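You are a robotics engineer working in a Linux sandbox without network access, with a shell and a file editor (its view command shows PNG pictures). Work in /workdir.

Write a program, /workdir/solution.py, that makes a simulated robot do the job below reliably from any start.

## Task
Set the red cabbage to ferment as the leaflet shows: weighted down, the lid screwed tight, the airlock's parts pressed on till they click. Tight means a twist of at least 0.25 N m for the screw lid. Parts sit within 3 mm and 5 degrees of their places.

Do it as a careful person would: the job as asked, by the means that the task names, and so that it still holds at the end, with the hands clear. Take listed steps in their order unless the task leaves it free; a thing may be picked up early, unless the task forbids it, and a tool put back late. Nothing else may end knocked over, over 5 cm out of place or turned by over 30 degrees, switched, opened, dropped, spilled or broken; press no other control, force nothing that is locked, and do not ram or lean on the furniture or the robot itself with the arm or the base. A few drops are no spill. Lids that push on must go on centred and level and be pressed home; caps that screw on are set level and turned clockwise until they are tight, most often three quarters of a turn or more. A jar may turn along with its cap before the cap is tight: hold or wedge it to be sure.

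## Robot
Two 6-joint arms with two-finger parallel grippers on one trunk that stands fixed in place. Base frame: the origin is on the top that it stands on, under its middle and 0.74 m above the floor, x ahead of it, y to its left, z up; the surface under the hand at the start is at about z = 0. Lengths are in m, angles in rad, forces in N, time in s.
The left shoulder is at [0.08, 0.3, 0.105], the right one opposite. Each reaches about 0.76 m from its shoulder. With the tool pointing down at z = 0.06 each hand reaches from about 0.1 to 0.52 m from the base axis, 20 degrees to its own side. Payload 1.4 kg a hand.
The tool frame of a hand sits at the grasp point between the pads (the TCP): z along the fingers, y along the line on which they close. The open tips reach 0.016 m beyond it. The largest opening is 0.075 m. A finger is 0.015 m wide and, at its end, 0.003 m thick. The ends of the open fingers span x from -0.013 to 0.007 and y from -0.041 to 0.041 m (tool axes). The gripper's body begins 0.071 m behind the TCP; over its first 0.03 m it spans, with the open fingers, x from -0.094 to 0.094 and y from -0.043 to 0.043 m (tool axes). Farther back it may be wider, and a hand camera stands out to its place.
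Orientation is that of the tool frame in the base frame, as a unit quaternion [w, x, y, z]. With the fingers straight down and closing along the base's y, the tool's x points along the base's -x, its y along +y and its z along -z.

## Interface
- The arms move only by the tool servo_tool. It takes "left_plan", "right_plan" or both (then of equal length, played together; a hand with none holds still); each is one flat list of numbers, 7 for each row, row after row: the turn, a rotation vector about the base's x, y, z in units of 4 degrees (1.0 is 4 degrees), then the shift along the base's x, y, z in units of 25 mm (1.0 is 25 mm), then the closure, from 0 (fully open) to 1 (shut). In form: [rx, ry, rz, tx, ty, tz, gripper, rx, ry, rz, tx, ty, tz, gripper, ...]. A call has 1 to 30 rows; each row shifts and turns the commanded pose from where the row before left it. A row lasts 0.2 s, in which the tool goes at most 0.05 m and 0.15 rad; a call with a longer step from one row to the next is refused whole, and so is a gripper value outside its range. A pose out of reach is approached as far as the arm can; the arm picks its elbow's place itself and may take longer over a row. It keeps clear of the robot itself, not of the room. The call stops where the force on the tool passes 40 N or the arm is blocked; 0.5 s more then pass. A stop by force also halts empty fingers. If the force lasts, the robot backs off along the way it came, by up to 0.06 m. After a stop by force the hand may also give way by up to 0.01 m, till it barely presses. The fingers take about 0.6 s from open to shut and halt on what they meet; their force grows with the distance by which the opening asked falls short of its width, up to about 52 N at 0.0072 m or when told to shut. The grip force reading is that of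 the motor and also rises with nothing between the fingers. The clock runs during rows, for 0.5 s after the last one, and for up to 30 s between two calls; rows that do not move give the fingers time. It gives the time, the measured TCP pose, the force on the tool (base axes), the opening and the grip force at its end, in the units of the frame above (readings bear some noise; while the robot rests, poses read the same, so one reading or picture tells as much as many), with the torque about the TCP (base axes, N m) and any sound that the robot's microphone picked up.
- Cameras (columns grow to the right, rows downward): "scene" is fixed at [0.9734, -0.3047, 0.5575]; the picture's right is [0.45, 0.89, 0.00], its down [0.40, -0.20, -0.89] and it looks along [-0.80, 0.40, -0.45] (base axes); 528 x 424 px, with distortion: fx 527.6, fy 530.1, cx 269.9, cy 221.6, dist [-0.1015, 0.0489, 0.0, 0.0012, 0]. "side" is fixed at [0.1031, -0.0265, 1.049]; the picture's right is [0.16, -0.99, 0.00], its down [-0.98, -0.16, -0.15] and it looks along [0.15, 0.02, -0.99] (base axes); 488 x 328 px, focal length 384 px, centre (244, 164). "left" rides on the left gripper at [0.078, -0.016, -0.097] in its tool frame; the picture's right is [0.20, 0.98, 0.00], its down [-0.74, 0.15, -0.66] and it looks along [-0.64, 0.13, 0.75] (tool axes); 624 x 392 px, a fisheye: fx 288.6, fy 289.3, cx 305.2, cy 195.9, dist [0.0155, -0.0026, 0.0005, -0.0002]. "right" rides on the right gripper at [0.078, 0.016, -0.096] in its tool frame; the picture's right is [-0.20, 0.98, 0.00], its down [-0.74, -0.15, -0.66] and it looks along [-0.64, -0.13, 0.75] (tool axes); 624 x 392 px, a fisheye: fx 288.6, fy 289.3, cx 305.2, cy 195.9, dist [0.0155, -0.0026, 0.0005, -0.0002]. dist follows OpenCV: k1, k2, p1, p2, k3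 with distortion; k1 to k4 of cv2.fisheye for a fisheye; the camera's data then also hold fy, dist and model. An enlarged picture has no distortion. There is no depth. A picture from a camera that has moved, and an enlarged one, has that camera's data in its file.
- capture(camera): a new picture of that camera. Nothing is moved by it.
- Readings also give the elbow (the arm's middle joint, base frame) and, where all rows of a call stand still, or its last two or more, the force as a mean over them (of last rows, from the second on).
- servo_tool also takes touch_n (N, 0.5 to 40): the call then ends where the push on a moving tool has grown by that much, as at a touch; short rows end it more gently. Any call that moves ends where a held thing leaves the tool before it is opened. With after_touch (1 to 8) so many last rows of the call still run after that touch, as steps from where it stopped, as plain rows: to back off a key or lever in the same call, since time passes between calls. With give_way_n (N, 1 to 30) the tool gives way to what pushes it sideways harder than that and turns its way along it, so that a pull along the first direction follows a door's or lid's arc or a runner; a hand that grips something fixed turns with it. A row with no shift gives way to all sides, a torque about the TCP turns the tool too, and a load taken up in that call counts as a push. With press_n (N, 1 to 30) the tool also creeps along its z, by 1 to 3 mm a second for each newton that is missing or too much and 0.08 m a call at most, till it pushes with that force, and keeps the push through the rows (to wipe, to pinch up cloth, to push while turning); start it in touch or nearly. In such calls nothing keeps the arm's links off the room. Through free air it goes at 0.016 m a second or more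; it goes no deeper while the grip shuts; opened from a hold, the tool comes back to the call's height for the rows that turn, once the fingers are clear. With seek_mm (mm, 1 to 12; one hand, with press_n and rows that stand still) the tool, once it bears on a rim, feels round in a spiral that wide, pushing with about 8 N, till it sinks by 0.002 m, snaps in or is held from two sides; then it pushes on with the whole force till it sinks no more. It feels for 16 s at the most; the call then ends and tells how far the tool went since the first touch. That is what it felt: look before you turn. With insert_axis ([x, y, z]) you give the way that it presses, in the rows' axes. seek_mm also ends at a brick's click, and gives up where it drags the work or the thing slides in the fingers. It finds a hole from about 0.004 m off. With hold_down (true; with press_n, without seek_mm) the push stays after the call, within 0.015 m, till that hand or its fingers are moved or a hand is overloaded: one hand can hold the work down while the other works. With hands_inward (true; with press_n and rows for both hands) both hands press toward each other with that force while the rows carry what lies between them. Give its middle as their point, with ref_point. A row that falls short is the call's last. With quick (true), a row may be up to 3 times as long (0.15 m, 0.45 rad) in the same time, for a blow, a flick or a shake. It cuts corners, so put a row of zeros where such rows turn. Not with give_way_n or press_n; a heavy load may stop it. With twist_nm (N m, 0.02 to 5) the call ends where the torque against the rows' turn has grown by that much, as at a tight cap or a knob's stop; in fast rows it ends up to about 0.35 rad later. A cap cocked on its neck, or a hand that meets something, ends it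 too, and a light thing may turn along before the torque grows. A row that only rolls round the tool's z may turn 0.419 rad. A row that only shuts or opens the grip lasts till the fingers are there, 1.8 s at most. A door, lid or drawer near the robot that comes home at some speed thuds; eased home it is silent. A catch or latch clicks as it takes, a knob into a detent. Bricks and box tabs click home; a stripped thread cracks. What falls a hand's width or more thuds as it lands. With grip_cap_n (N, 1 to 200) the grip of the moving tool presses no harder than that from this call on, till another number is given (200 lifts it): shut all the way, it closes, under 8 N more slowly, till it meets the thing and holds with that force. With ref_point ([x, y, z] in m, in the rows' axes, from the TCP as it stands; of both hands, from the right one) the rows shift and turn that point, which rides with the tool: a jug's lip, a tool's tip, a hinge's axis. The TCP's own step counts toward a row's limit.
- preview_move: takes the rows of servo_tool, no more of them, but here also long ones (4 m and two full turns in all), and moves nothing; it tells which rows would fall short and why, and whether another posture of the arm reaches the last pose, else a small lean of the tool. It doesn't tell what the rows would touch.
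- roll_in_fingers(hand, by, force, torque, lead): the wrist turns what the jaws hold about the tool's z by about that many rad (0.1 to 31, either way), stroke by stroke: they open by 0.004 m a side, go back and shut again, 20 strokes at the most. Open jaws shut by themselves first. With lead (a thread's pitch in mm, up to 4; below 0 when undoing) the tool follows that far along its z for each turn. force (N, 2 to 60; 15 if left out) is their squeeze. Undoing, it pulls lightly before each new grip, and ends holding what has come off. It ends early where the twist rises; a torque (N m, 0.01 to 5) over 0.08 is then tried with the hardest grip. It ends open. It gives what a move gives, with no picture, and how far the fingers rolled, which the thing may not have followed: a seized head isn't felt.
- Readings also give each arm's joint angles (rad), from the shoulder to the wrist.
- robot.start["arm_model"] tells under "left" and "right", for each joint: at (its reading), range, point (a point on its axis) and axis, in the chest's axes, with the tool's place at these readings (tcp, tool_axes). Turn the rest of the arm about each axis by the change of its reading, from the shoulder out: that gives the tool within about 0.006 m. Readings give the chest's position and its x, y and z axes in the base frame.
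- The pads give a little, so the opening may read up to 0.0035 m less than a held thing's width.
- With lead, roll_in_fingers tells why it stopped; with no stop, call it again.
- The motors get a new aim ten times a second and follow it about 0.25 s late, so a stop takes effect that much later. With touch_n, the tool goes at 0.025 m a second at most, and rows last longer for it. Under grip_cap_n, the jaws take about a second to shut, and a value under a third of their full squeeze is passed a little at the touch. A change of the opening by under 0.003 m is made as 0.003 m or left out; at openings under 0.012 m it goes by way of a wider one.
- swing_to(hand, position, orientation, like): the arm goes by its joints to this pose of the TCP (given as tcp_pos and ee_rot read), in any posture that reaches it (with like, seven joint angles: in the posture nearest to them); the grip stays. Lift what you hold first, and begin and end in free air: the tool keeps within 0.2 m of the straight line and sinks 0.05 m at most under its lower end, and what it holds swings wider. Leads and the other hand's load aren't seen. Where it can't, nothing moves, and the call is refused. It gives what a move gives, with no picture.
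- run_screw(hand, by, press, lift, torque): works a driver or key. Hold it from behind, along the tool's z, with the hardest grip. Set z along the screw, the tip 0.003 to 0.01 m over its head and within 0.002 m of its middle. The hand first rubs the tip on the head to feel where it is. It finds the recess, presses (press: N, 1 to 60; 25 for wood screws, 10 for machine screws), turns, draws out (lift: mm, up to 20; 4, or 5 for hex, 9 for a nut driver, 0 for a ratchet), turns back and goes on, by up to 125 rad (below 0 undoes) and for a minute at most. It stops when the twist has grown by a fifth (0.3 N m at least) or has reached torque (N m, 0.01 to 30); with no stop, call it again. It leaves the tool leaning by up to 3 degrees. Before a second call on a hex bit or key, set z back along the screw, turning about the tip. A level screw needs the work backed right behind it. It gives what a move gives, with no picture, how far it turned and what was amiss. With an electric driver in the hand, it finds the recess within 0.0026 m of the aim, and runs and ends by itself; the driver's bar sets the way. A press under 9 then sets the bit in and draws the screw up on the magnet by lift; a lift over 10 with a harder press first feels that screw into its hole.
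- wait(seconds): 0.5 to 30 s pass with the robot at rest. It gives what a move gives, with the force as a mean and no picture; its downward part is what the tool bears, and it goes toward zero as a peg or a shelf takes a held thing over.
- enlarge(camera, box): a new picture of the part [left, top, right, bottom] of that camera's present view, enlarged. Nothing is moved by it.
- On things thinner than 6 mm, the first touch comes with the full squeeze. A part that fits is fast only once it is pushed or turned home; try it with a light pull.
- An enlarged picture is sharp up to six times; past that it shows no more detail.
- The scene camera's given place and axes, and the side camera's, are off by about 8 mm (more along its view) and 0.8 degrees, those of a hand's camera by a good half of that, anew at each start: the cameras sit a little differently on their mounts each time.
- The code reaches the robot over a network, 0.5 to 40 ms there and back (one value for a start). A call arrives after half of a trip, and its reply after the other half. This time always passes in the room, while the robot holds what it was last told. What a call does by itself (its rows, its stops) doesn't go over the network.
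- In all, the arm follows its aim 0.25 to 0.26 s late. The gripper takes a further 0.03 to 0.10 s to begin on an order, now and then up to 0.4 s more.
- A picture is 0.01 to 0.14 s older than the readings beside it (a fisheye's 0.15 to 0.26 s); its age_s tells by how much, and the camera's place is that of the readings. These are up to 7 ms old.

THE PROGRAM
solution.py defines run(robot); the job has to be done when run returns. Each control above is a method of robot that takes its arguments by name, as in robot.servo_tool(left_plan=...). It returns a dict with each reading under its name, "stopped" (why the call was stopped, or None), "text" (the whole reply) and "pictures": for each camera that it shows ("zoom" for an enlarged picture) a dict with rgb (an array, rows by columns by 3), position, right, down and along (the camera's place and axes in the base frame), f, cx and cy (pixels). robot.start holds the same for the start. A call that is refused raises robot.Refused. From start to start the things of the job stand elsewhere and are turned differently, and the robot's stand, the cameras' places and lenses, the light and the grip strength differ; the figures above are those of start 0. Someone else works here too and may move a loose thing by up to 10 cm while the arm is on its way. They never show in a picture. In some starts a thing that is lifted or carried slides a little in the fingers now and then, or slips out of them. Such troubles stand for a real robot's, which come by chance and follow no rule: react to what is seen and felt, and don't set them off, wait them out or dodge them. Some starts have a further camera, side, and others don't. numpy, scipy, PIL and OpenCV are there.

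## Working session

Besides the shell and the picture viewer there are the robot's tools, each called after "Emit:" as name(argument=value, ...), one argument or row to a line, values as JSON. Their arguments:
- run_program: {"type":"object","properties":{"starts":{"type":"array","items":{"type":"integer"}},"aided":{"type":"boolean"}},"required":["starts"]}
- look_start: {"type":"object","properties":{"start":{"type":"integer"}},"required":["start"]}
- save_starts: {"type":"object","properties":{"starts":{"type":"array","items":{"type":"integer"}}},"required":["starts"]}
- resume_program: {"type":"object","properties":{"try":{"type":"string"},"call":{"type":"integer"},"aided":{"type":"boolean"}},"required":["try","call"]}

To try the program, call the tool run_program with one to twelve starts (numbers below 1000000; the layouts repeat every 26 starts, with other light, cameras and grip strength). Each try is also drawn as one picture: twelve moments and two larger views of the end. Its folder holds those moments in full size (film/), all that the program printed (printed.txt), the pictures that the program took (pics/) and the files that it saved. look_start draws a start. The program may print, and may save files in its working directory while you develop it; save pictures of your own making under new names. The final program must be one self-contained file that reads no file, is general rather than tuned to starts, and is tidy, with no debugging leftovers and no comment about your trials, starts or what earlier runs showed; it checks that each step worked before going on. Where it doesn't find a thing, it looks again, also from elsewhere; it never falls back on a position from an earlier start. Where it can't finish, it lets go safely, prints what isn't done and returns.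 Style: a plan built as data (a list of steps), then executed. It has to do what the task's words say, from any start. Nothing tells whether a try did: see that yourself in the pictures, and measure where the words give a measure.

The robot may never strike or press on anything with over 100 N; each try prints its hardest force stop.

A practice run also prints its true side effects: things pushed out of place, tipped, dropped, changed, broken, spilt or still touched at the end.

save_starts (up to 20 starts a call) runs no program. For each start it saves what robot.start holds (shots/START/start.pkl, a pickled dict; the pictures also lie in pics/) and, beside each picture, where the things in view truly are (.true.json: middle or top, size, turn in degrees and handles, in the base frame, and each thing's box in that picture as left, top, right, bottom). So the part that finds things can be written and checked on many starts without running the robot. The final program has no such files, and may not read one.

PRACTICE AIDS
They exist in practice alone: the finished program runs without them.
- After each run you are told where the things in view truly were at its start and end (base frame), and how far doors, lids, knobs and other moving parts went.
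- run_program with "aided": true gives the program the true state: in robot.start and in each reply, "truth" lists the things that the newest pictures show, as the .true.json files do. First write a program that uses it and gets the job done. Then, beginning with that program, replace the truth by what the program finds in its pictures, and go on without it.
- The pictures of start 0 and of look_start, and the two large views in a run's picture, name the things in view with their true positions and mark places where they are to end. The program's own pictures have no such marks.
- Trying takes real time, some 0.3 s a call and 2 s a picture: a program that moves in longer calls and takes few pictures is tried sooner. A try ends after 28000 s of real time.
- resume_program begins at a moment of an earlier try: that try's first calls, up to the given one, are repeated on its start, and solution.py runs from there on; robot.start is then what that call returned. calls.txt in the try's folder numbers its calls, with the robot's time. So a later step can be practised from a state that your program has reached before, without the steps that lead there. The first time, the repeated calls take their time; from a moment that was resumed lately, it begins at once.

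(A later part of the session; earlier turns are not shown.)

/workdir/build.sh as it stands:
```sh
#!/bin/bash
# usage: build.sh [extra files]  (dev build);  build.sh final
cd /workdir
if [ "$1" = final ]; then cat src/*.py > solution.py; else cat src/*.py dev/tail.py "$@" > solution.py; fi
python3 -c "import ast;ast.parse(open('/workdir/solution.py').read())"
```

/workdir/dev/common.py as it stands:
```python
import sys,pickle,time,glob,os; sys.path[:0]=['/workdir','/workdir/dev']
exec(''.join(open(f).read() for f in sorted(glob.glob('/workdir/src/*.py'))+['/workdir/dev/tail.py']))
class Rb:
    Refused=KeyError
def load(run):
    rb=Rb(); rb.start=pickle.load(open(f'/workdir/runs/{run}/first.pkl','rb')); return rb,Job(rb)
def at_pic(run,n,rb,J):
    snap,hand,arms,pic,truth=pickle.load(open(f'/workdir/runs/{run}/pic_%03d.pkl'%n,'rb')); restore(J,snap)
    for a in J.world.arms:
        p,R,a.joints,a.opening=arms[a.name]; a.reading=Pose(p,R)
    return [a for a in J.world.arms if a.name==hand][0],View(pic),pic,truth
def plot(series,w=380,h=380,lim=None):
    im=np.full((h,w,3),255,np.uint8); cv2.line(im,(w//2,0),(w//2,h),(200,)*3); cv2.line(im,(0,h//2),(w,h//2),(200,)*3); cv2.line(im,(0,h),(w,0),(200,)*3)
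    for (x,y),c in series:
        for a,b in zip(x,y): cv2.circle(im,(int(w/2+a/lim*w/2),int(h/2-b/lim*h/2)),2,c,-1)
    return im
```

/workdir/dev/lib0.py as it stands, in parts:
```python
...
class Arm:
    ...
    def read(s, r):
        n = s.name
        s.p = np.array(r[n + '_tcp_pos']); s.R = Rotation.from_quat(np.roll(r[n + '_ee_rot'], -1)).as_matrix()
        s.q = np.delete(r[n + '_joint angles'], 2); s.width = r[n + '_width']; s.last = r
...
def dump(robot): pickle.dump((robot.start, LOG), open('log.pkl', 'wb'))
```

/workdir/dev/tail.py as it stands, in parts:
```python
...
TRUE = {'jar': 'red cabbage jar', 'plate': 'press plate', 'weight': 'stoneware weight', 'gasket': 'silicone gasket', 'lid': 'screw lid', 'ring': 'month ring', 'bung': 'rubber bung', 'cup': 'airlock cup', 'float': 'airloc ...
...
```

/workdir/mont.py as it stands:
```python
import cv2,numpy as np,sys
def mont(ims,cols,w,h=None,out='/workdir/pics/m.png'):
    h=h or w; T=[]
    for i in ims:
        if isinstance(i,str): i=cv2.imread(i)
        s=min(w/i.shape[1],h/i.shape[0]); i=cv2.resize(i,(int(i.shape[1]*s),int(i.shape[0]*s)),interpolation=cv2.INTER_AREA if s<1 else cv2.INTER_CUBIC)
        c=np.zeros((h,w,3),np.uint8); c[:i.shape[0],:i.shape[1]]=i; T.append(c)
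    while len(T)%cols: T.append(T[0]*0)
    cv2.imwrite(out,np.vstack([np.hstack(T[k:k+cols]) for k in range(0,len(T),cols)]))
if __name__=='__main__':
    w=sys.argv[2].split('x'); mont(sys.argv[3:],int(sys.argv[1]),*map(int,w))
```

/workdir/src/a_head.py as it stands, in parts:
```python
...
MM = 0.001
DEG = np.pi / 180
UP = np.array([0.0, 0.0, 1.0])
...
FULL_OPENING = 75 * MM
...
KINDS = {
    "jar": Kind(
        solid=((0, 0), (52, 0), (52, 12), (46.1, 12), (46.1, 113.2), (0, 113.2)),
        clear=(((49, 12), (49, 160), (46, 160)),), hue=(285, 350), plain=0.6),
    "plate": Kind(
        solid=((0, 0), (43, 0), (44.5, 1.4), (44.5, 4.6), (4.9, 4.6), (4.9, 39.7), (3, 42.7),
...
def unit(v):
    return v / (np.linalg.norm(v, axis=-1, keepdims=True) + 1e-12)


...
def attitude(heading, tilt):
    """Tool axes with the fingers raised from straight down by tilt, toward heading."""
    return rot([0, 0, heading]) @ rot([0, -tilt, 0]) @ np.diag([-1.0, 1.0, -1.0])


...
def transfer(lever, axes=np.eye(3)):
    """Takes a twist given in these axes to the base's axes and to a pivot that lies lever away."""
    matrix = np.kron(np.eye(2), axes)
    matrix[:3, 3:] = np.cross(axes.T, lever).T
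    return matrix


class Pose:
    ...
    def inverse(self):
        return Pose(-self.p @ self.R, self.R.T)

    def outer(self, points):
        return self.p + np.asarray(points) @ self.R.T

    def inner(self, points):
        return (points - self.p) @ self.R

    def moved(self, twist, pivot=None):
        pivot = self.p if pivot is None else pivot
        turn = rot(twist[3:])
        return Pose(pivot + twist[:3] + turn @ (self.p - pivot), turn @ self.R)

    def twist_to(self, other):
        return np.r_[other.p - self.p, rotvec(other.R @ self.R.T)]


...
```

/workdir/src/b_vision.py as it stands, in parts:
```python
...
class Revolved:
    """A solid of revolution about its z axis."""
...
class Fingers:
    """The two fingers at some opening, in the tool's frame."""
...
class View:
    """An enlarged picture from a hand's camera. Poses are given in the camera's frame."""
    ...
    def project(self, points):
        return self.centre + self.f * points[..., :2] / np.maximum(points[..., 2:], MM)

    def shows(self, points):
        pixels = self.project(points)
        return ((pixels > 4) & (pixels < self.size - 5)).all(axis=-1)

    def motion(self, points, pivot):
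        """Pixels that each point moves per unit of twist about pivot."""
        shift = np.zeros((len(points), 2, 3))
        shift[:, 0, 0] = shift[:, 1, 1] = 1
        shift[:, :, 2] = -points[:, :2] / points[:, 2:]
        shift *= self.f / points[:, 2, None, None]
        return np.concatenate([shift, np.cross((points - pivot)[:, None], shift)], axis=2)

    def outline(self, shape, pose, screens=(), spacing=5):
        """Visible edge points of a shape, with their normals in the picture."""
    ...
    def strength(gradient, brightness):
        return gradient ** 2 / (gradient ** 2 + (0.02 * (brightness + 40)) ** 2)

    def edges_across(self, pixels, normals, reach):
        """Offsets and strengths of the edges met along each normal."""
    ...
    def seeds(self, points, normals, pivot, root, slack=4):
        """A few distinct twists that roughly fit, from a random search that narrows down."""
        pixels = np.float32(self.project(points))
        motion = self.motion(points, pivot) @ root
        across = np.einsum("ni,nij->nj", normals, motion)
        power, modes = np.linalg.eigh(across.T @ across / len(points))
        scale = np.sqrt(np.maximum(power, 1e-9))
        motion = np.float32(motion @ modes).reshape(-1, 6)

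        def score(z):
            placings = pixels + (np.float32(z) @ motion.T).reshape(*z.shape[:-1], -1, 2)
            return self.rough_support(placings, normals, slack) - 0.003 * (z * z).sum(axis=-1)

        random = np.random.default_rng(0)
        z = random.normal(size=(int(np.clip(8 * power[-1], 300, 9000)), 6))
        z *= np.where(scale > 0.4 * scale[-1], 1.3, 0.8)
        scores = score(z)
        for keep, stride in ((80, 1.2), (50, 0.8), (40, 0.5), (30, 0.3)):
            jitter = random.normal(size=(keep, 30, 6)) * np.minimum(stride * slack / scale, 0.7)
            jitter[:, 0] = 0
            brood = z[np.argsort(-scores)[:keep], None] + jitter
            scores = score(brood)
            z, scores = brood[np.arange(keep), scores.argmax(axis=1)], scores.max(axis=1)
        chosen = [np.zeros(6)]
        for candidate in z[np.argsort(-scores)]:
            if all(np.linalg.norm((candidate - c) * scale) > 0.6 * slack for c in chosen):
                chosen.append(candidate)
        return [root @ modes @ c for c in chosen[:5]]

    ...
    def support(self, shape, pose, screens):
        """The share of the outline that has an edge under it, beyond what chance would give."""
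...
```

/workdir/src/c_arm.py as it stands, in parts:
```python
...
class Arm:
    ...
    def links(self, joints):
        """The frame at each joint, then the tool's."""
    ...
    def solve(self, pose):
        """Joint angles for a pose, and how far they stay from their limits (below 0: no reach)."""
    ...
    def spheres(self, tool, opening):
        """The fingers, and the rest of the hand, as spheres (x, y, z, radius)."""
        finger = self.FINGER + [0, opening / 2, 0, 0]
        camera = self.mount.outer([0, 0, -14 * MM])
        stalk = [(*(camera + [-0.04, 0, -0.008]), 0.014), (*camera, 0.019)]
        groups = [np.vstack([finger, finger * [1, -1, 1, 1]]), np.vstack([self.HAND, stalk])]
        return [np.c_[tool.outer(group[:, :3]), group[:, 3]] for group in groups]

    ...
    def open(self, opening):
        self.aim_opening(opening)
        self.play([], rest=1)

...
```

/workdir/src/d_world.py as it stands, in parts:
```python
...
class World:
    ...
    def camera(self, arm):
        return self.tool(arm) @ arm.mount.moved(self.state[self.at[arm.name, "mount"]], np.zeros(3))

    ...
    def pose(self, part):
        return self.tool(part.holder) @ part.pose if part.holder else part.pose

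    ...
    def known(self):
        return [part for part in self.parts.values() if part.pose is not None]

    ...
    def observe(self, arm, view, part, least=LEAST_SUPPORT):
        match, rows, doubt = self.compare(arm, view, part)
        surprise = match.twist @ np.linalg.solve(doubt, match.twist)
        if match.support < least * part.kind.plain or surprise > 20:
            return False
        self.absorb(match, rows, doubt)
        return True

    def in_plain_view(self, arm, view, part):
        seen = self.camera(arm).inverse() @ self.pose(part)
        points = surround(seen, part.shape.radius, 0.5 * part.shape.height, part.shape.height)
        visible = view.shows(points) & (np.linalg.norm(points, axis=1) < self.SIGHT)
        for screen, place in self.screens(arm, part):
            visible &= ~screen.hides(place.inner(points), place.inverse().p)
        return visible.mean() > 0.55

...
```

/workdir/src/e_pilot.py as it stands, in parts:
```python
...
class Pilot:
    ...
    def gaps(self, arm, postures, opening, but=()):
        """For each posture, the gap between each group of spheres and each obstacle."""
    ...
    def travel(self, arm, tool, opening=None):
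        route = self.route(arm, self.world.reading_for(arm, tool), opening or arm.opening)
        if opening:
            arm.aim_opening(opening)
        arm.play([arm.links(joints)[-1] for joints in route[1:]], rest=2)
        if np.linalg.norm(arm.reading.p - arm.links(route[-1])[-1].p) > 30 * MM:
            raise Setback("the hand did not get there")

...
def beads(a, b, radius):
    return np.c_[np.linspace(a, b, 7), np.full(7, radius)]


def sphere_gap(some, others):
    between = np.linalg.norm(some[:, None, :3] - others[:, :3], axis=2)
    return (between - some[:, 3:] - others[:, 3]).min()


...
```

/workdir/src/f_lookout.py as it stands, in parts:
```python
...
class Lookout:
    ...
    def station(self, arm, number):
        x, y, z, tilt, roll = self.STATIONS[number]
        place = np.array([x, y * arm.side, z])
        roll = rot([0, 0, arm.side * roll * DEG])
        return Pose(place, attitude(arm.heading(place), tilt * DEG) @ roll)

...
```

View /workdir/pics/m.png

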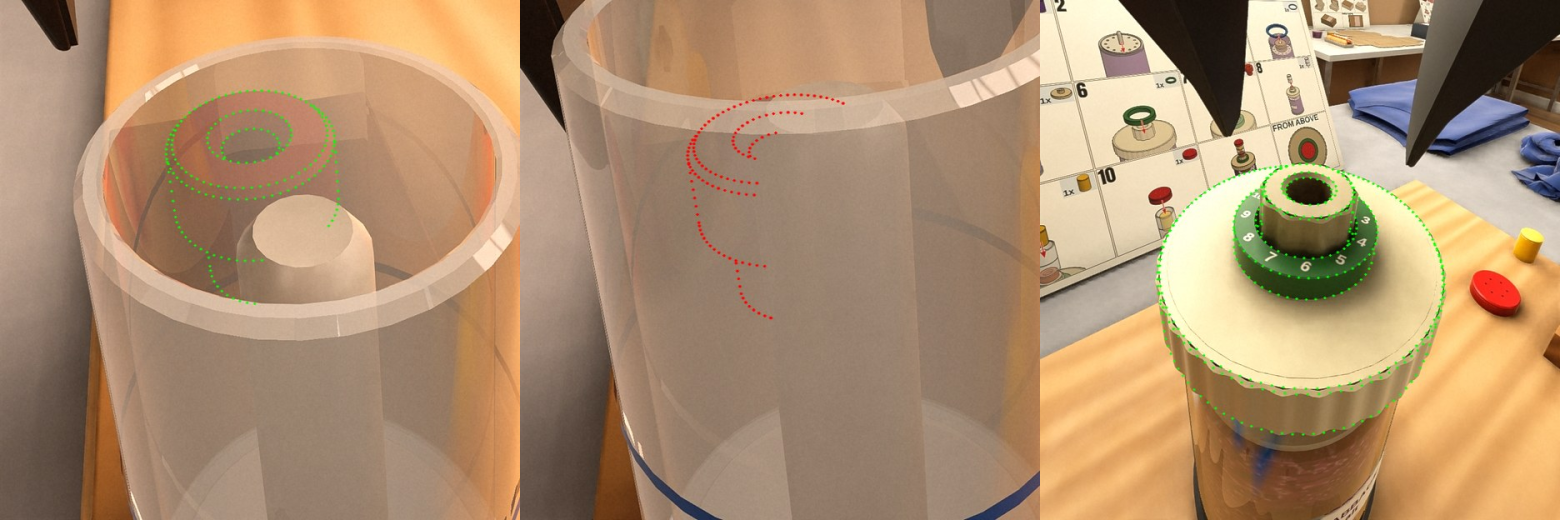

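```bash
cd /workdir && python3 - <<'EOF'
import pickle
c = pickle.load(open('/workdir/runs/014_start3/calls.pkl','rb'))
print(c[238][3]['text'][-420:]); print(c[238][3]['left_joint angles'], c[240][3]['left_joint angles'])
EOF
grep -h "out of reach" runs/01[34]*/printed.txt | grep -v "#2[3-9][0-9]" | cut -c1-40,150-400 | head; grep "grasp l\|grasp r" runs/014_start3/printed.txt; cat > dev/s7.py <<'EOF'
exec(open('/workdir/dev/common.py').read())
rb,J=load('014_start3'); a,v,pic,T=at_pic('014_start3',240,rb,J)
L=a.links(a.joints); print([l.p*1e3 for l in L]); print(a.low,a.high)
f,h=a.spheres(a.reading,a.opening); print(h*1e3); print(a.foot)
EOF
python3 dev/s7.py; ls runs/014_start3/film
```

```text
right_ee_rot: [0.252, -0.51, 0.812, 0.13]
right_wrist_force: [2.0, 0.0, 2.0]
right_torque: [-0.05, 0.08, 0.09]
right_width: 0.075
right_finger_force: 0.0
right_joint angles: [1.061, -0.489, 0.0, 1.747, 1.309, 1.583, -0.065]
right_elbow: [0.0092, -0.391, 0.338]
left joints allow a turn about the tool's z of: [0.0, 0.0]
chest position: [-0.0, 0.0, 0.1049]
chest axes: [[1.0, 0.0, 0.0], [0.0, 1.0, 0.0], [0.0, 0.0, 1.0]]
[0.316, -0.808, 0.0, 2.618, 1.065, 1.751, 0.553] [0.318, -0.81, 0.0, 2.62, 1.063, 1.751, 0.555]
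   grasp left tilt 20 spin -26
   grasp left tilt 15 spin 6
   grasp left tilt 15 spin -6
   grasp left tilt 20 spin -4
   grasp right tilt 30 spin 34
   grasp left tilt 20 spin 15
   grasp left tilt 20 spin 16
   grasp left tilt 20 spin 16
[array([ 60., 300.,  64.]), array([ 79. , 293.8, 104.9]), array([-102.4,  353.1,  287.3]), array([137.3, 274.7, 287.5]), array([192. , 256.8, 226.5]), array([166.5, 271.8, 182.6]), array([165.8, 272.9,  44.5])]
[-2.6 -1.5  0.  -1.5  0.  -2.1] [3.  2.1 3.1 1.5 3.1 2.1]
[[163.5 240.7 123.3  20. ]
 [148.  298.6 123.8  20. ]
 [191.  248.  132.8  20. ]
 [175.5 305.9 133.2  20. ]
 [218.6 255.3 142.3  20. ]
 [203.  313.2 142.7  20. ]
 [172.7 273.9 163.1  35. ]
 [157.5 269.4 210.5  40. ]
 [ 91.8 233.2 138.8  14. ]
 [ 57.5 224.2 118.6  19. ]]
[0.1 0.3 0. ]
00_0s.png
01_28s.png
02_48s.png
03_74s.png
04_94s.png
05_120s.png
06_144s.png
07_184s.png
08_216s.png
09_269s.png
10_320s.png
11_391s.png
```

```bash
cd /workdir && grep -h "out of reach" runs/014_start3/printed.txt | sed 's/.*T\[[^]]*\]//' | sort | uniq -c | cut -c1-400; python3 -c "
from mont import mont
mont(['/workdir/runs/014_start3/film/11_391s.png'],1,900)"
```

```text
      1    ["left hand out of reach, approached as far as the arm can: row 1 (row 1: the arm would meet the robot's body; short by 0.003 m and 0.017 rad)"]
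      4    ["left hand out of reach, approached as far as the arm can: row 1 (row 1: the arm would meet the robot's body; short by 0.005 m and 0.0 rad)"]
      2    ["left hand out of reach, approached as far as the arm can: row 1 (row 1: the arm would meet the robot's body; short by 0.006 m and 0.0 rad)"]
      1    ["left hand out of reach, approached as far as the arm can: row 1 (row 1: the arm would meet the robot's body; short by 0.006 m and 0.017 rad)"]
      8    ["left hand out of reach, approached as far as the arm can: row 1 (row 1: the arm would meet the robot's body; short by 0.007 m and 0.0 rad)"]
      4    ["left hand out of reach, approached as far as the arm can: row 1 (row 1: the arm would meet the robot's body; short by 0.008 m and 0.0 rad)"]
      1    ["left hand out of reach, approached as far as the arm can: row 2 (row 2: the arm would meet the robot's body; short by 0.006 m and 0.0 rad)"]
      1    ["left hand out of reach, approached as far as the arm can: row 3 (row 3: the arm would meet the robot's body; short by 0.004 m and 0.0 rad)"]
      1    ["left hand out of reach, approached as far as the arm can: row 3 (row 3: the arm would meet the robot's body; short by 0.005 m and 0.0 rad)"]
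```

View /workdir/pics/m.png

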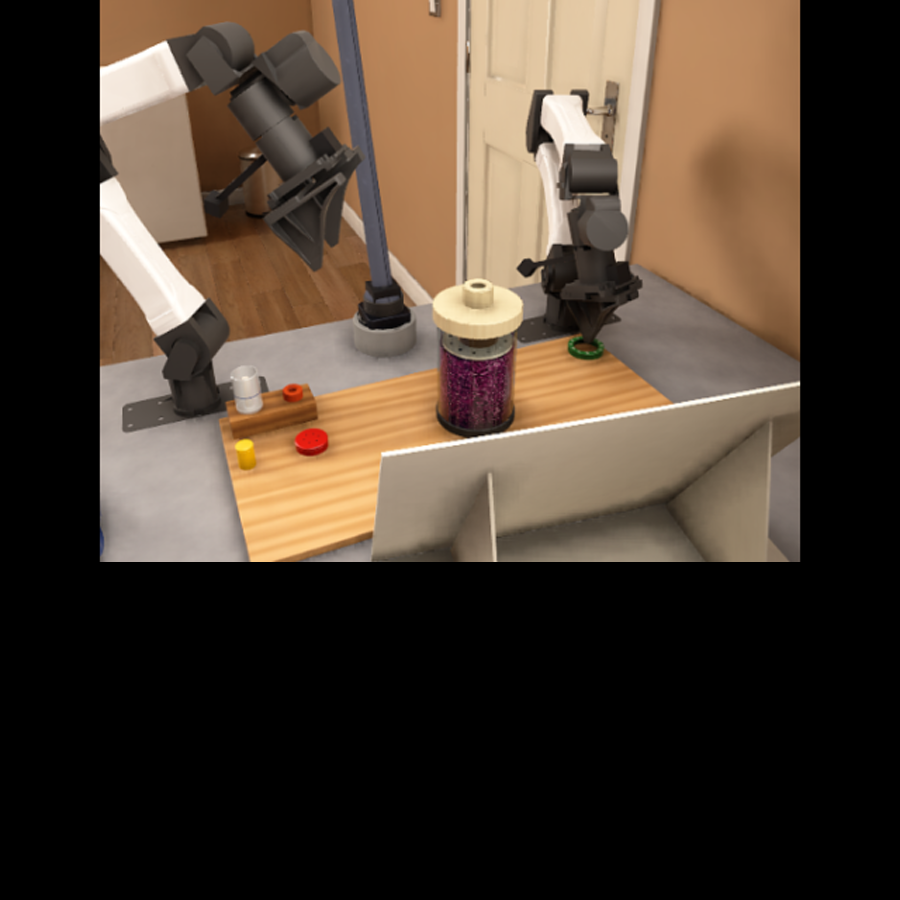

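```bash
cd /workdir && cat > dev/x.py <<'EOF'
def experiment(job, spy):
    rng = np.random.default_rng(1); out = []
    for arm in job.world.arms:
        job.pilot.travel(arm, job.lookout.station(arm, 0), FULL_OPENING)
    while len(out) < 400:
        arm = job.world.arms[len(out) % 2]
        r, az, z, tilt, sp = rng.uniform([.07, -1.2, .025, 0, -1.9], [.26, 1.2, .12, 0.95, 1.9])
        tool = Pose(arm.foot + [r * np.cos(az), r * np.sin(az), z], attitude(az + sp, tilt))
        q, room = arm.solve(tool)
        if room < 0: continue
        g = job.pilot.gaps(arm, [q], FULL_OPENING, job.world.arms)
        if not -0.025 < np.sort(g[0])[0] or np.linalg.norm((tool @ arm.mount).p[:2] - arm.foot[:2]) > .15: continue
        rows, last = [], arm.reading
        for qq in np.linspace(arm.joints, q, 5)[1:]:
            P = arm.links(qq)[-1]; t = last.twist_to(P); last = P
            rows += [*t[3:] / (4 * DEG), *t[:3] / (25 * MM), 0.0]
        try: text = spy.r.preview_move(**{arm.name + '_plan': [float(v) for v in rows]})
        except Exception as e: text = {'text': 'EXC ' + str(e)}
        if len(out) < 6: print(text)
        out.append((arm.name, q, text['text']))
    pickle.dump(out, open('prev.pkl', 'wb'))
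EOF
./build.sh dev/x.py
```

```text
(no output)
```

Emit:
run_program(
  starts=[3],
  aided=true,
)

```text
start 3: the program ran to its end; ended at 28 s after 402 calls; force stops 0; side effects: none; picture: runs/015_start3/film.png
truly, at the start (base frame, m): red cabbage jar middle [0.257, 0.047, 0.092], turned -89.0 degrees; press plate middle [0.331, 0.163, 0.034], turned -89.0 degrees; stoneware weight middle [0.347, 0.271, 0.02], turned -89.0 degrees; stoneware weight middle [0.262, 0.27, 0.02], turned -89.0 degrees; silicone gasket middle [0.181, 0.161, 0.017], turned -89.0 degrees; month ring middle [0.17, 0.271, 0.017], turned -89.0 degrees; airlock float middle [0.236, -0.253, 0.028], turned -89.0 degrees; screw lid middle [0.33, -0.206, 0.034], turned -89.0 degrees; rubber bung middle [0.156, -0.178, 0.039], turned -89.0 degrees; airlock cup middle [0.157, -0.235, 0.056], turned -89.0 degrees; airlock cap middle [0.23, -0.172, 0.018], turned -89.0 degrees; airlock block middle [0.156, -0.208, 0.026], turned -89.0 degrees; blue t-shirt middle [0.249, -0.528, 0.044], its own corners (two of the hem, then the upper outer ends) [[0.258, -0.622, 0.003], [0.231, -0.518, 0.002], [0.378, -0.609, 0.012], [0.19, -0.597, 0.001]], the middle of its top edge [0.282, -0.418, 0.005], 12% lying open; cabbage leaflet middle [0.553, 0.035, 0.133], turned -99.0 degrees; folded blue t-shirt middle [0.567, -0.511, 0.009], turned -1.0 degrees; folded blue t-shirt middle [0.572, -0.528, 0.029], turned 1.0 degrees
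truly, at the end (base frame, m): red cabbage jar middle [0.257, 0.047, 0.092], turned -89.0 degrees; press plate middle [0.331, 0.163, 0.034], turned -89.0 degrees; stoneware weight middle [0.347, 0.271, 0.02], turned -89.0 degrees; stoneware weight middle [0.262, 0.27, 0.02], turned -89.0 degrees; silicone gasket middle [0.181, 0.161, 0.017], turned -89.0 degrees; month ring middle [0.17, 0.271, 0.017], turned -89.0 degrees; airlock float middle [0.236, -0.253, 0.028], turned -89.0 degrees; screw lid middle [0.33, -0.206, 0.034], turned -89.0 degrees; rubber bung middle [0.156, -0.178, 0.039], turned -89.0 degrees; airlock cup middle [0.157, -0.235, 0.056], turned -89.0 degrees; airlock cap middle [0.23, -0.172, 0.018], turned -89.0 degrees; airlock block middle [0.156, -0.208, 0.026], turned -89.0 degrees; blue t-shirt middle [0.249, -0.528, 0.044], its own corners (two of the hem, then the upper outer ends) [[0.258, -0.622, 0.003], [0.231, -0.518, 0.002], [0.378, -0.609, 0.012], [0.19, -0.597, 0.001]], the middle of its top edge [0.282, -0.418, 0.005], 12% lying open; beech work board middle [0.258, 0.015, 0.006], turned -89.0 degrees; cabbage leaflet middle [0.553, 0.035, 0.133], turned -99.0 degrees
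------------------------------------------------------------------------------------------------------------------------------------------------------------------------------------------------------------------------------------------------------------------------------------------------------------------------------------------------------------------------------------------------------------------------------------------------------------------------------------------------------------------------------------------------------------------------------------------------------------------------------------------------------------------------------------------------------------------------------------------------------------------------------------------------------------------------------------------------------------------------------------------------------------------------------------------------------------------------------------------------------------------------------------------------------------------------------------------------------------------------------------------------------------------------------------------------------------------------------------------------------------------------------------------------------------------------------------------------------------------------------------------------------------------------------------------------------------------------------------------------------------------------------------------------------------------------------------------------------------------------------------------------------------------------------------------------------------------------------------------------------------------------------------------------------------------------------------------------------------------------------------------------------------------------------------------------------------------------------------------------------------------------------------------------------------------------------------------------------------------------------------------------------------------------------------------------------------------------------------------------------------------------------------------------------------------------------------------------------------------------------------------------------------------------------------------------------------------------------------------------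---------------------------------------------------------------------------------------------------
```

```bash
cd /workdir && sed -n 3,6p runs/015_start3/printed.txt | cut -c1-500; cat > dev/s7.py <<'EOF'
exec(open('/workdir/dev/common.py').read())
import re
rb,J=load('015_start3'); A={a.name:a for a in J.world.arms}
D=pickle.load(open('/workdir/runs/015_start3/prev.pkl','rb'))
rows=[]
for n,q,t in D:
    a=A[n]; bad=int('row 4:' in t); L=a.links(q); f,h=a.spheres(L[-1],FULL_OPENING)
    def col(s,top=.14):
        aside=np.linalg.norm(s[:,:2]-a.foot[:2],axis=1)-.055; ab=s[:,2]-top
        return (np.where((aside>0)&(ab>0),np.hypot(aside,ab),np.maximum(aside,ab))-s[:,3]).min()*1e3
    up=beads(L[1].p,L[2].p,.04)
    rows.append((bad,col(f),col(h[:-2]),col(h[-2:-1]),col(h[-1:]),sphere_gap(h[:-2],up)*1e3,sphere_gap(h[-2:-1],up)*1e3,sphere_gap(h[-1:],up)*1e3,h[-1,2]*1e3))
R=np.array(rows); print(R[:,0].mean()); m=R[:,1:-1].min(1)
print('bad with largest gap'); print(R[R[:,0]==1][np.argsort(-m[R[:,0]==1])][:14])
print('good with smallest gap'); print(R[R[:,0]==0][np.argsort(m[R[:,0]==0])][:14])
EOF
python3 dev/s7.py
```

```text
{'stopped': None, 'text': "left hand would fall short: row 4 (row 4: the arm would meet the robot's body; short by 0.034 m and 0.227 rad; no clear posture reaches the last pose from here; it does with the tool turned by [-0.157, -0.052, -0.209] rad about the base axes)", 'left hand would fall short': "row 4 (row 4: the arm would meet the robot's body; short by 0.034 m and 0.227 rad; no clear posture reaches the last pose from here; it does with the tool turned by [-0.157, -0.052, -0.209] rad abo
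{'stopped': None, 'text': 'every row is in reach', 'every row is in reach': '', 'truth': [{'name': 'red cabbage jar', 'centre': [0.257, 0.047, 0.092], 'size': [0.104, 0.104, 0.16], 'yaw': -89.0, 'tilt': 0, 'foot_top_z': [0.012, 0.172]}, {'name': 'press plate', 'centre': [0.331, 0.163, 0.034], 'size': [0.089, 0.089, 0.043], 'yaw': -89.0, 'tilt': 0, 'foot_top_z': [0.012, 0.055]}, {'name': 'stoneware weight', 'centre': [0.347, 0.271, 0.02], 'size': [0.052, 0.052, 0.015], 'yaw': -89.0, 'tilt': 0, 'f
{'stopped': None, 'text': 'every row is in reach', 'every row is in reach': '', 'truth': [{'name': 'red cabbage jar', 'centre': [0.257, 0.047, 0.092], 'size': [0.104, 0.104, 0.16], 'yaw': -89.0, 'tilt': 0, 'foot_top_z': [0.012, 0.172]}, {'name': 'press plate', 'centre': [0.331, 0.163, 0.034], 'size': [0.089, 0.089, 0.043], 'yaw': -89.0, 'tilt': 0, 'foot_top_z': [0.012, 0.055]}, {'name': 'stoneware weight', 'centre': [0.347, 0.271, 0.02], 'size': [0.052, 0.052, 0.015], 'yaw': -89.0, 'tilt': 0, 'f
{'stopped': None, 'text': 'every row is in reach', 'every row is in reach': '', 'truth': [{'name': 'red cabbage jar', 'centre': [0.257, 0.047, 0.092], 'size': [0.104, 0.104, 0.16], 'yaw': -89.0, 'tilt': 0, 'foot_top_z': [0.012, 0.172]}, {'name': 'press plate', 'centre': [0.331, 0.163, 0.034], 'size': [0.089, 0.089, 0.043], 'yaw': -89.0, 'tilt': 0, 'foot_top_z': [0.012, 0.055]}, {'name': 'stoneware weight', 'centre': [0.347, 0.271, 0.02], 'size': [0.052, 0.052, 0.015], 'yaw': -89.0, 'tilt': 0, 'f
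0.255
bad with largest gap
[[  1.   34.6  26.7  22.3  17.9  32.7  24.5  41.4  36.4]
 [  1.   14.   25.1  73.9  78.5  22.1  71.6  77.9  92.4]
 [  1.   12.1  24.5  30.   36.9  24.4  38.1  42.4 123.4]
 [  1.   11.7  27.7  51.1  49.2  22.7  57.6  58.  131.7]
 [  1.    9.9  23.1  59.9  71.   20.3  56.6  71.   82. ]
 [  1.    7.4  21.5  42.6  53.6  22.7  51.8  60.  131.7]
 [  1.  115.8  59.9  35.    6.7  68.7  30.5  13.8  65.2]
 [  1.    6.   20.   47.9  59.2  24.   57.3  65.3 134.8]
 [  1.    3.9  16.4  70.9  78.3  17.4  73.   78.3 114.5]
 [  1.    3.2  16.8  59.2  78.1  15.3  70.8  89.9 152.1]
 [  1.    2.6  19.1  44.5  49.6  26.6  57.4  62.5 151.7]
 [  1.  105.4  85.2  28.    4.8  93.6  34.    0.4 111.8]
 [  1.   89.4  87.8  38.5   1.7  93.9  45.1   0.2 160.7]
 [  1.    0.2  15.8  62.3  66.4  16.   72.6  77.3 146.6]]
good with smallest gap
[[  0.   77.7  72.3  12.5 -24.7  70.9  20.9 -18.7 126.8]
 [  0.   16.9  17.6 -21.5 -24.7  14.7 -18.4 -11.   94.8]
 [  0.    1.8 -14.1 -23.6 -21.1  -2.7  -7.3  -7.3 100.4]
 [  0.  -23.4 -20.4 -22.1  -7.8 -20.2  -6.3   9.  110.5]
 [  0.    4.7  -3.9  -0.4 -22.9   8.   -1.8 -13.5 128. ]
 [  0.    3.7  -2.2  -1.8 -22.8  10.4  -1.8 -14.  123.3]
 [  0.  -22.6  -9.1  37.9  54.7  -8.9  37.7  55.1  94.5]
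 [  0.   12.3  13.6 -11.6 -22.5  10.2   3.1  -6.5 129. ]
 [  0.  -22.2   3.4  46.8  51.4   9.3  52.1  64.5 180.9]
 [  0.  -19.1 -21.6  21.3  25.8 -14.   24.9  48.3  36.3]
 [  0.    1.2  -2.6 -12.1 -21.5  12.1  -1.9  -3.5 108.9]
 [  0.   -0.2  -3.7 -21.3 -15.7  -3.2 -18.4   9.   59.9]
 [  0.   38.8  31.1  -2.8 -21.2  39.   10.1 -10.  119.4]
 [  0.  -20.7  -7.2  39.6  58.2 -10.7  39.6  60.   93.6]]
```

```bash
cd /workdir && sed -i "s/int('row 4:' in t)/int('short' in t)/" dev/s7.py && python3 dev/s7.py
```

```text
0.355
bad with largest gap
[[  1.   34.6  26.7  22.3  17.9  32.7  24.5  41.4  36.4]
 [  1.   14.   25.1  73.9  78.5  22.1  71.6  77.9  92.4]
 [  1.   12.1  24.5  30.   36.9  24.4  38.1  42.4 123.4]
 [  1.   11.7  27.7  51.1  49.2  22.7  57.6  58.  131.7]
 [  1.    9.9  23.1  59.9  71.   20.3  56.6  71.   82. ]
 [  1.    7.4  21.5  42.6  53.6  22.7  51.8  60.  131.7]
 [  1.   47.4  40.4  19.9   8.8  51.1  23.5   6.7 102. ]
 [  1.  115.8  59.9  35.    6.7  68.7  30.5  13.8  65.2]
 [  1.   70.1  46.3  22.1   6.1  54.5  18.9   8.4  79.8]
 [  1.    6.   20.   47.9  59.2  24.   57.3  65.3 134.8]
 [  1.   74.9  59.5  27.4   5.8  64.9  25.6   7.2  89.6]
 [  1.    3.9  16.4  70.9  78.3  17.4  73.   78.3 114.5]
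 [  1.    3.2  16.8  59.2  78.1  15.3  70.8  89.9 152.1]
 [  1.   85.1  70.9  25.    6.2  78.5  28.9   3.1 104.2]]
good with smallest gap
[[  0.   23.   25.9  11.2 -10.6  27.4  22.4   3.2 147.1]
 [  0.   49.1  64.2  66.4  47.6  74.   37.   -7.4 206.6]
 [  0.    2.9  12.6  39.5  21.6  23.2  20.   -6.5 180.6]
 [  0.   -6.4   7.1  25.   -1.4  15.2  11.8  -5.9 156.8]
 [  0.  104.7  99.6  39.2  -5.9 106.1  48.8   3.2 145.5]
 [  0.   35.4  40.6  26.4  -5.7  51.3  31.1   1.9 153.3]
 [  0.   23.1  28.3  16.   -4.6  28.9  26.9   8.3 150.6]
 [  0.   26.3  35.3  29.5  -4.3  45.9  26.3  -2.1 154.7]
 [  0.   95.4  91.9  40.1  -3.8  99.9  50.    6.7 153.6]
 [  0.    1.2  15.5  14.3  -2.5  26.3  26.7  15.8 137.5]
 [  0.   43.   50.5  17.8  -1.6  61.2  27.8   2.8 130.3]
 [  0.   75.4  76.2  26.7  -0.9  78.8  34.4   1.6 128.1]
 [  0.   62.1  66.1  42.8  15.5  74.9  39.7  -0.  174.5]
 [  0.   60.8  61.2  28.5   0.5  62.8  38.8  11.4 137.1]]
```

```bash
cd /workdir && cat > dev/cal.py <<'EOF'
# joint calibration of shapes against truth:  cal.py collect RUNS... | cal.py fit
exec(open('/workdir/dev/common.py').read())
def gather(run):
    rb,J=load(run); W=J.world; out=[]
    ns=sorted(int(f[-7:-4]) for f in glob.glob(f'/workdir/runs/{run}/pic_*.pkl'))
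    for n in ns:
        a,v,pic,T=at_pic(run,n,rb,J)
        for p in W.known():
            if (p.holder is a or W.in_plain_view(a,v,p)): W.observe(a,v,p)
        C=W.camera(a); items=[]
        for p in W.known():
            P=W.pose(p); c=P.outer(p.shape.height/2*UP)
            tt=[t for t in T if t['name']==TRUE[p.name.split()[0]]]
            if not tt: continue
            t=min(tt,key=lambda t:np.linalg.norm(c-t['centre']))
            seen=C.inverse()@P; scr=W.screens(a,p)
            if np.linalg.norm(seen.p)>.48 or v.support(p.shape,seen,scr)<.3*p.kind.plain: continue
            items.append(dict(name=p.name.split()[0],seen=(seen.p,seen.R),centre=np.array(t['centre']),tilt=t['tilt'],held=bool(p.holder),
                 screens=[(s.half[1]*2 if isinstance(s,Fingers) else next(q.name.split()[0] for q in W.parts.values() if q.shape is s),(seen.inverse()@P_).p,(seen.inverse()@P_).R) for s,P_ in scr]))
        if items: out.append(dict(run=run,n=n,cam=(C.p,C.R),items=items,pic={k:pic[k] for k in('rgb','f','cx','cy')}))
    return out
if sys.argv[1]=='collect':
    for run in sys.argv[2:]: pickle.dump(gather(run),open(f'/workdir/dev/cal_{run}.pkl','wb'))
EOF
export OMP_NUM_THREADS=1 OPENBLAS_NUM_THREADS=1; time (python3 dev/cal.py collect 014_start7 014_start3 & python3 dev/cal.py collect 014_start18 013_start0; wait)
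cat > dev/fit.py <<'EOF'
exec(open('/workdir/dev/common.py').read())
import dataclasses
D=[d for f in sorted(glob.glob('/workdir/dev/cal_*.pkl')) for d in pickle.load(open(f,'rb'))]
FREE=sys.argv[1].split(',')
par={}
for k in FREE:
    pts=np.vstack([KINDS[k].solid,*KINDS[k].clear])
    for r in np.unique(pts[:,0]):
        if r>0: par[k,0,r]=len(par)
    for z in np.unique(pts[:,1]): par[k,1,z]=len(par)
x=np.zeros(len(par))
def shapes():
    S={}
    for k,kd in KINDS.items():
        f=lambda line: tuple((r+(x[par[k,0,r]] if (k,0,r) in par else 0), z+(x[par[k,1,z]] if (k,1,z) in par else 0)) for r,z in line)
        S[k]=Revolved(dataclasses.replace(kd,solid=f(kd.solid),clear=tuple(f(l) for l in kd.clear)))
    return S
H0={k:Revolved(v).height for k,v in KINDS.items()}
for d in D:
    d['C']=Pose(*d['cam']); d['view']=View(d['pic'])
    for it in d['items']: it['P']=Pose(*it['seen'])
    off=np.mean([it['centre']-(d['C']@it['P']).outer(H0[it['name']]/2*UP) for it in d['items']],0); d['C']=d['C']+off
for rnd in range(int(sys.argv[2])):
    S=shapes(); H=np.eye(len(x))/.7**2; g=-x/.7**2; res={}
    for d in D:
        v=d['view']; m=6+6*len(d['items']); A=[];B=[];b=[]
        for i,it in enumerate(d['items']):
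            k=it['name']; P=it['P']; sl=slice(6+6*i,12+6*i)
            scr=[(Fingers(s) if not isinstance(s,str) else S[s],P@Pose(p,R)) for s,p,R in it['screens']]
            pts,nr=v.outline(S[k],P,scr,7)
            if len(pts)>10:
                width=max(1.0,(0.5 if rnd<3 else .25)*MM*v.f/np.linalg.norm(pts.mean(0))); off,st=v.edges_across(v.project(pts),nr,int(3*width+2))
                pull=st*np.exp(-.5*(off/width)**2); tot=pull.sum(1); aim=(pull*off).sum(1)/(tot+1e-9); w=np.sqrt(.1*tot/(tot+.25))/width
                rows=np.einsum('ni,nij->nj',nr,v.motion(pts,P.p)); a=np.zeros((len(pts),m)); a[:,sl]=rows*MM
                loc=P.inner(pts); r=np.hypot(*loc[:,:2].T); rad=(np.c_[loc[:,:2]/r[:,None],0*r])@P.R.T; bb=np.zeros((len(pts),len(x)))
                for (kk,ax,val),j in par.items():
                    if kk==k:
                        sel=np.abs((r if ax==0 else loc[:,2])/MM-val-x[j])<1e-4
                        bb[sel,j]=(rows[sel,:3]*(rad[sel] if ax==0 else P.axis)).sum(1)*MM
                A.append(a*w[:,None]);B.append(bb*w[:,None]);b.append(aim*w)
            # truth prior (camera frame); camera twist acts on world->camera mapping about the origin
            c=P.outer(H0[k]/2*UP); t=d['C'].inner(it['centre']); a=np.zeros((3,m)); a[:,sl]=transfer(c-P.p)[:3]; a[:,:6]=-transfer(t)[:3]
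            e=(t-c)/MM; sg=.35*max(1,np.linalg.norm(e)/8); A.append(a/sg);B.append(np.zeros((3,len(x))));b.append(e/sg)
            if len(d['items'])>1: res.setdefault(k,[]).append(-e@unit(c))
            if it['tilt']==0:
                up=d['C'].R.T@UP; a=np.zeros((3,m)); a[:,sl][:,3:]=transfer(P.axis)[:3,3:]; a[:,3:6]=-transfer(up)[:3,3:]; sg=4 if it['centre'][2]>.1 else 2
                A.append(a/sg);B.append(np.zeros((3,len(x))));b.append((up-P.axis)/MM/sg)
        A,B,b=np.vstack(A),np.vstack(B),np.concatenate(b); Hi=np.linalg.inv(A.T@A+1e-4*np.eye(m)); AB=A.T@B
        H+=B.T@B-AB.T@Hi@AB; g+=B.T@b-AB.T@Hi@A.T@b; d['back']=(Hi,A.T@b,AB)
    dx=np.linalg.solve(H,g) if rnd>0 else 0*x; x+=dx
    for d in D:
        Hi,Ab,AB=d['back']; u=Hi@(Ab-AB@dx)*MM
        d['C']=d['C'].inverse().moved(u[:6],np.zeros(3)).inverse()
        for i,it in enumerate(d['items']): it['P']=it['P'].moved(u[6+6*i:12+6*i])
    print(rnd,'step %.2f'%np.abs(dx).max(),' '.join('%s %.2f/%.2f'%(k,np.mean(r),np.std(r)) for k,r in res.items()),flush=True)
sd=np.sqrt(np.diag(np.linalg.inv(H)))
for k in FREE: print(k,' '.join('%s%g:%+.2f%s'%('rz'[ax],val,x[j],'?' if sd[j]>.15 else '') for (kk,ax,val),j in par.items() if kk==k))
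pickle.dump([(d['run'],d['n'],d['pic'],[(it['name'],it['P'].p,it['P'].R,it['screens']) for it in d['items']]) for d in D],open('/workdir/dev/fitted.pkl','wb'))
EOF
time python3 dev/fit.py jar,plate,weight,gasket,lid,ring,bung,cup,float,cap 9
```

```text
0 step 0.00 jar -0.33/1.25 gasket -0.02/0.77 ring 0.17/0.61 plate -0.10/0.51 weight -0.16/0.57 bung -0.07/0.60 cap 0.21/0.83 float 0.67/0.72 cup 0.34/0.39 lid 0.69/1.23
1 step 0.84 jar 0.07/0.28 gasket 0.22/0.45 ring 0.04/0.05 plate 0.08/0.23 weight 0.14/0.34 bung 0.02/0.04 cap 0.03/0.06 float 0.03/0.06 cup 0.03/0.03 lid 0.08/0.23
2 step 0.30 jar 0.02/0.10 gasket 0.04/0.09 ring 0.02/0.04 plate 0.03/0.09 weight 0.04/0.08 bung 0.00/0.01 cap 0.00/0.00 float 0.00/0.00 cup 0.00/0.02 lid 0.01/0.09
3 step 0.27 jar 0.01/0.08 gasket 0.02/0.07 ring 0.01/0.03 plate 0.02/0.08 weight 0.02/0.04 bung -0.00/0.01 cap 0.00/0.00 float 0.00/0.00 cup 0.00/0.02 lid 0.01/0.07
4 step 0.19 jar 0.01/0.09 gasket 0.01/0.08 ring 0.01/0.05 plate 0.02/0.09 weight 0.01/0.06 bung -0.00/0.01 cap 0.00/0.01 float 0.00/0.01 cup 0.01/0.03 lid 0.01/0.07
5 step 0.23 jar 0.01/0.09 gasket 0.01/0.08 ring 0.01/0.05 plate 0.02/0.09 weight 0.01/0.06 bung -0.00/0.01 cap 0.00/0.01 float 0.00/0.01 cup 0.01/0.03 lid 0.01/0.07
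6 step 0.21 jar 0.01/0.09 gasket 0.01/0.07 ring 0.01/0.04 plate 0.02/0.09 weight 0.01/0.06 bung -0.00/0.01 cap -0.00/0.01 float -0.00/0.01 cup 0.01/0.03 lid 0.00/0.07
7 step 0.14 jar 0.01/0.09 gasket 0.01/0.07 ring 0.01/0.04 plate 0.01/0.09 weight 0.00/0.06 bung -0.00/0.01 cap -0.00/0.01 float -0.00/0.01 cup 0.01/0.03 lid 0.00/0.06
8 step 0.08 jar 0.01/0.09 gasket 0.01/0.07 ring 0.01/0.04 plate 0.01/0.08 weight 0.00/0.06 bung -0.00/0.01 cap -0.00/0.01 float -0.00/0.01 cup 0.01/0.03 lid 0.00/0.06
jar r46:+0.06 r46.1:+0.39 r49:+0.41 r52:+0.02 z0:+0.73 z12:+0.87 z113.2:-0.08 z160:-0.29
plate r3:-0.00 r4.9:+0.01 r43:-0.12? r44.5:-0.03 z0:+0.27? z1.4:-0.15 z4.6:+0.19 z39.7:+0.08 z42.7:+0.05
weight r5.9:+0.02 r7.9:-0.03 r24:-0.10 r24.4:-0.91? r26:-0.17 z0:+0.26 z1.6:+0.73 z2:+0.34? z12.6:+0.69 z14.6:+0.80
gasket r40.4:+0.00 r43.3:+0.03 r45.5:-0.17? r49.5:-0.02 z0:+0.04 z3:-0.96? z7.3:-0.25 z9.6:-0.05
lid r8.9:-0.03 r10.5:-0.03 r16.9:+0.06 r17.6:+0.13 r54.1:+0.23 r54.8:+0.33 z0:-0.22 z18.6:-0.26 z19.7:-0.22 z20:-0.04? z42.2:-0.15 z43.3:+0.21 z43.8:-0.13
ring r19.9:+0.23 r21:+0.81? r27.9:+0.04 z0:-0.62? z1.1:-0.64? z9.5:-0.32?
bung r4.5:+0.01 r6.5:-0.00 r7.3:-0.09? r8.7:-0.31 r12:+0.02 r13:-0.03 z0:+0.15? z1.5:+0.13? z14:+0.49? z23.9:+0.27? z24.9:+0.23? z26:+0.27?
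cup r3:+0.00? r4:+0.03 r4.4:-0.13 r5.5:-0.03 r14.7:+0.04 r16.1:+0.07 r17:-0.04 z0:+0.00? z2:-0.35? z21:+1.27? z21.2:-0.03? z24.2:-0.06? z45:+0.27? z46.1:+0.06? z63.3:-0.27? z65.1:-0.08? z72.2:-0.02 z72.6:-0.02 z73:-0.00
float r10.5:-0.03 z0:-0.38? z29.7:-0.36? z31:+0.00?
cap r19.5:-0.01 r20.5:-0.11 z0:+0.26? z10.8:+0.22? z11.8:+0.28?
real	0m54.598s
user	1m37.503s
sys	0m4.297s

real	0m33.887s
user	0m31.962s
sys	0m1.784s
```

```bash
cd /workdir && cat > dev/evid.py <<'EOF'
exec(open('/workdir/dev/common.py').read())
F=pickle.load(open('/workdir/dev/fitted.pkl','rb')); S={k:Revolved(v) for k,v in KINDS.items()}
tiles=[]
for arg in sys.argv[1:]:
    k,r0,r1,z0,z1=arg.split(':'); rs=np.arange(float(r0),float(r1),.2); zs=np.arange(float(z1),float(z0),-.2)
    acc=np.zeros((len(zs),len(rs),3)); cnt=np.zeros(3)+1e-9; prof=np.zeros((len(zs),len(rs))); 
    use=[(pic,it) for run,n,pic,its in F for it in its if it[0]==k and len(its)>1]
    for pic,(nm,p,R,scr) in use[::max(1,len(use)//70)]:
        v=View(pic); P=Pose(p,R); gx,gy=(cv2.Sobel(v.image,-1,a,1-a)/8 for a in(1,0)); br=v.image.mean(2); eye=P.inverse().p; be=np.arctan2(eye[1],eye[0])
        for a in np.arange(36)*np.pi/18:
            o=np.array([np.cos(a+be),np.sin(a+be),0]); X=P.outer((rs[None,:,None]*o+zs[:,None,None]*UP)*MM); mid=X[len(zs)//2,len(rs)//2]
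            if not v.shows(X[[0,-1]][:,[0,-1]]).all(): continue
            t=unit(v.project(mid+1e-4*P.R@np.cross(UP,o))-v.project(mid)); U=np.float32(v.project(X))
            g=np.linalg.norm(cv2.remap(gx,U,None,1)*-t[1]+cv2.remap(gy,U,None,1)*t[0],axis=2); c=2 if np.cos(a)>.6 else 0 if np.cos(a)<-.3 else 1
            acc[...,c]+=View.strength(g,cv2.remap(br,U,None,1)); cnt[c]+=1
    im=acc/cnt; im=np.uint8(255*np.clip(im/np.maximum(im.max((0,1)),.2),0,1)); im=cv2.resize(im,None,fx=4,fy=4,interpolation=cv2.INTER_CUBIC)
    px=lambda r,z:(int((r-rs[0])*20+2),int((zs[0]-z)*20+2))
    for r in range(int(rs[0]),int(rs[-1])+1,2): cv2.putText(im,str(r),(px(r,0)[0]-8,12),0,.4,(255,255,255))
    for z in range(int(zs[-1])+1,int(zs[0]),2): cv2.putText(im,str(z),(0,px(0,z)[1]+4),0,.4,(255,255,255))
    for l in S[k].lines:
        for r,z in l/MM: cv2.drawMarker(im,px(r,z),(0,0,0),0,9,1)
    tiles.append(im)
h=max(t.shape[0] for t in tiles); cv2.imwrite('/workdir/pics/m.png',np.hstack([np.pad(t,((0,h-t.shape[0]),(0,6),(0,0))) for t in tiles]))
EOF
time python3 dev/evid.py jar:42:56:142:166 jar:41:53:106:122 jar:44:57:-4:18 lid:48:60:-4:24 lid:6:22:17:47
```

```text
real	0m12.595s
user	0m12.373s
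sys	0m0.410s
```

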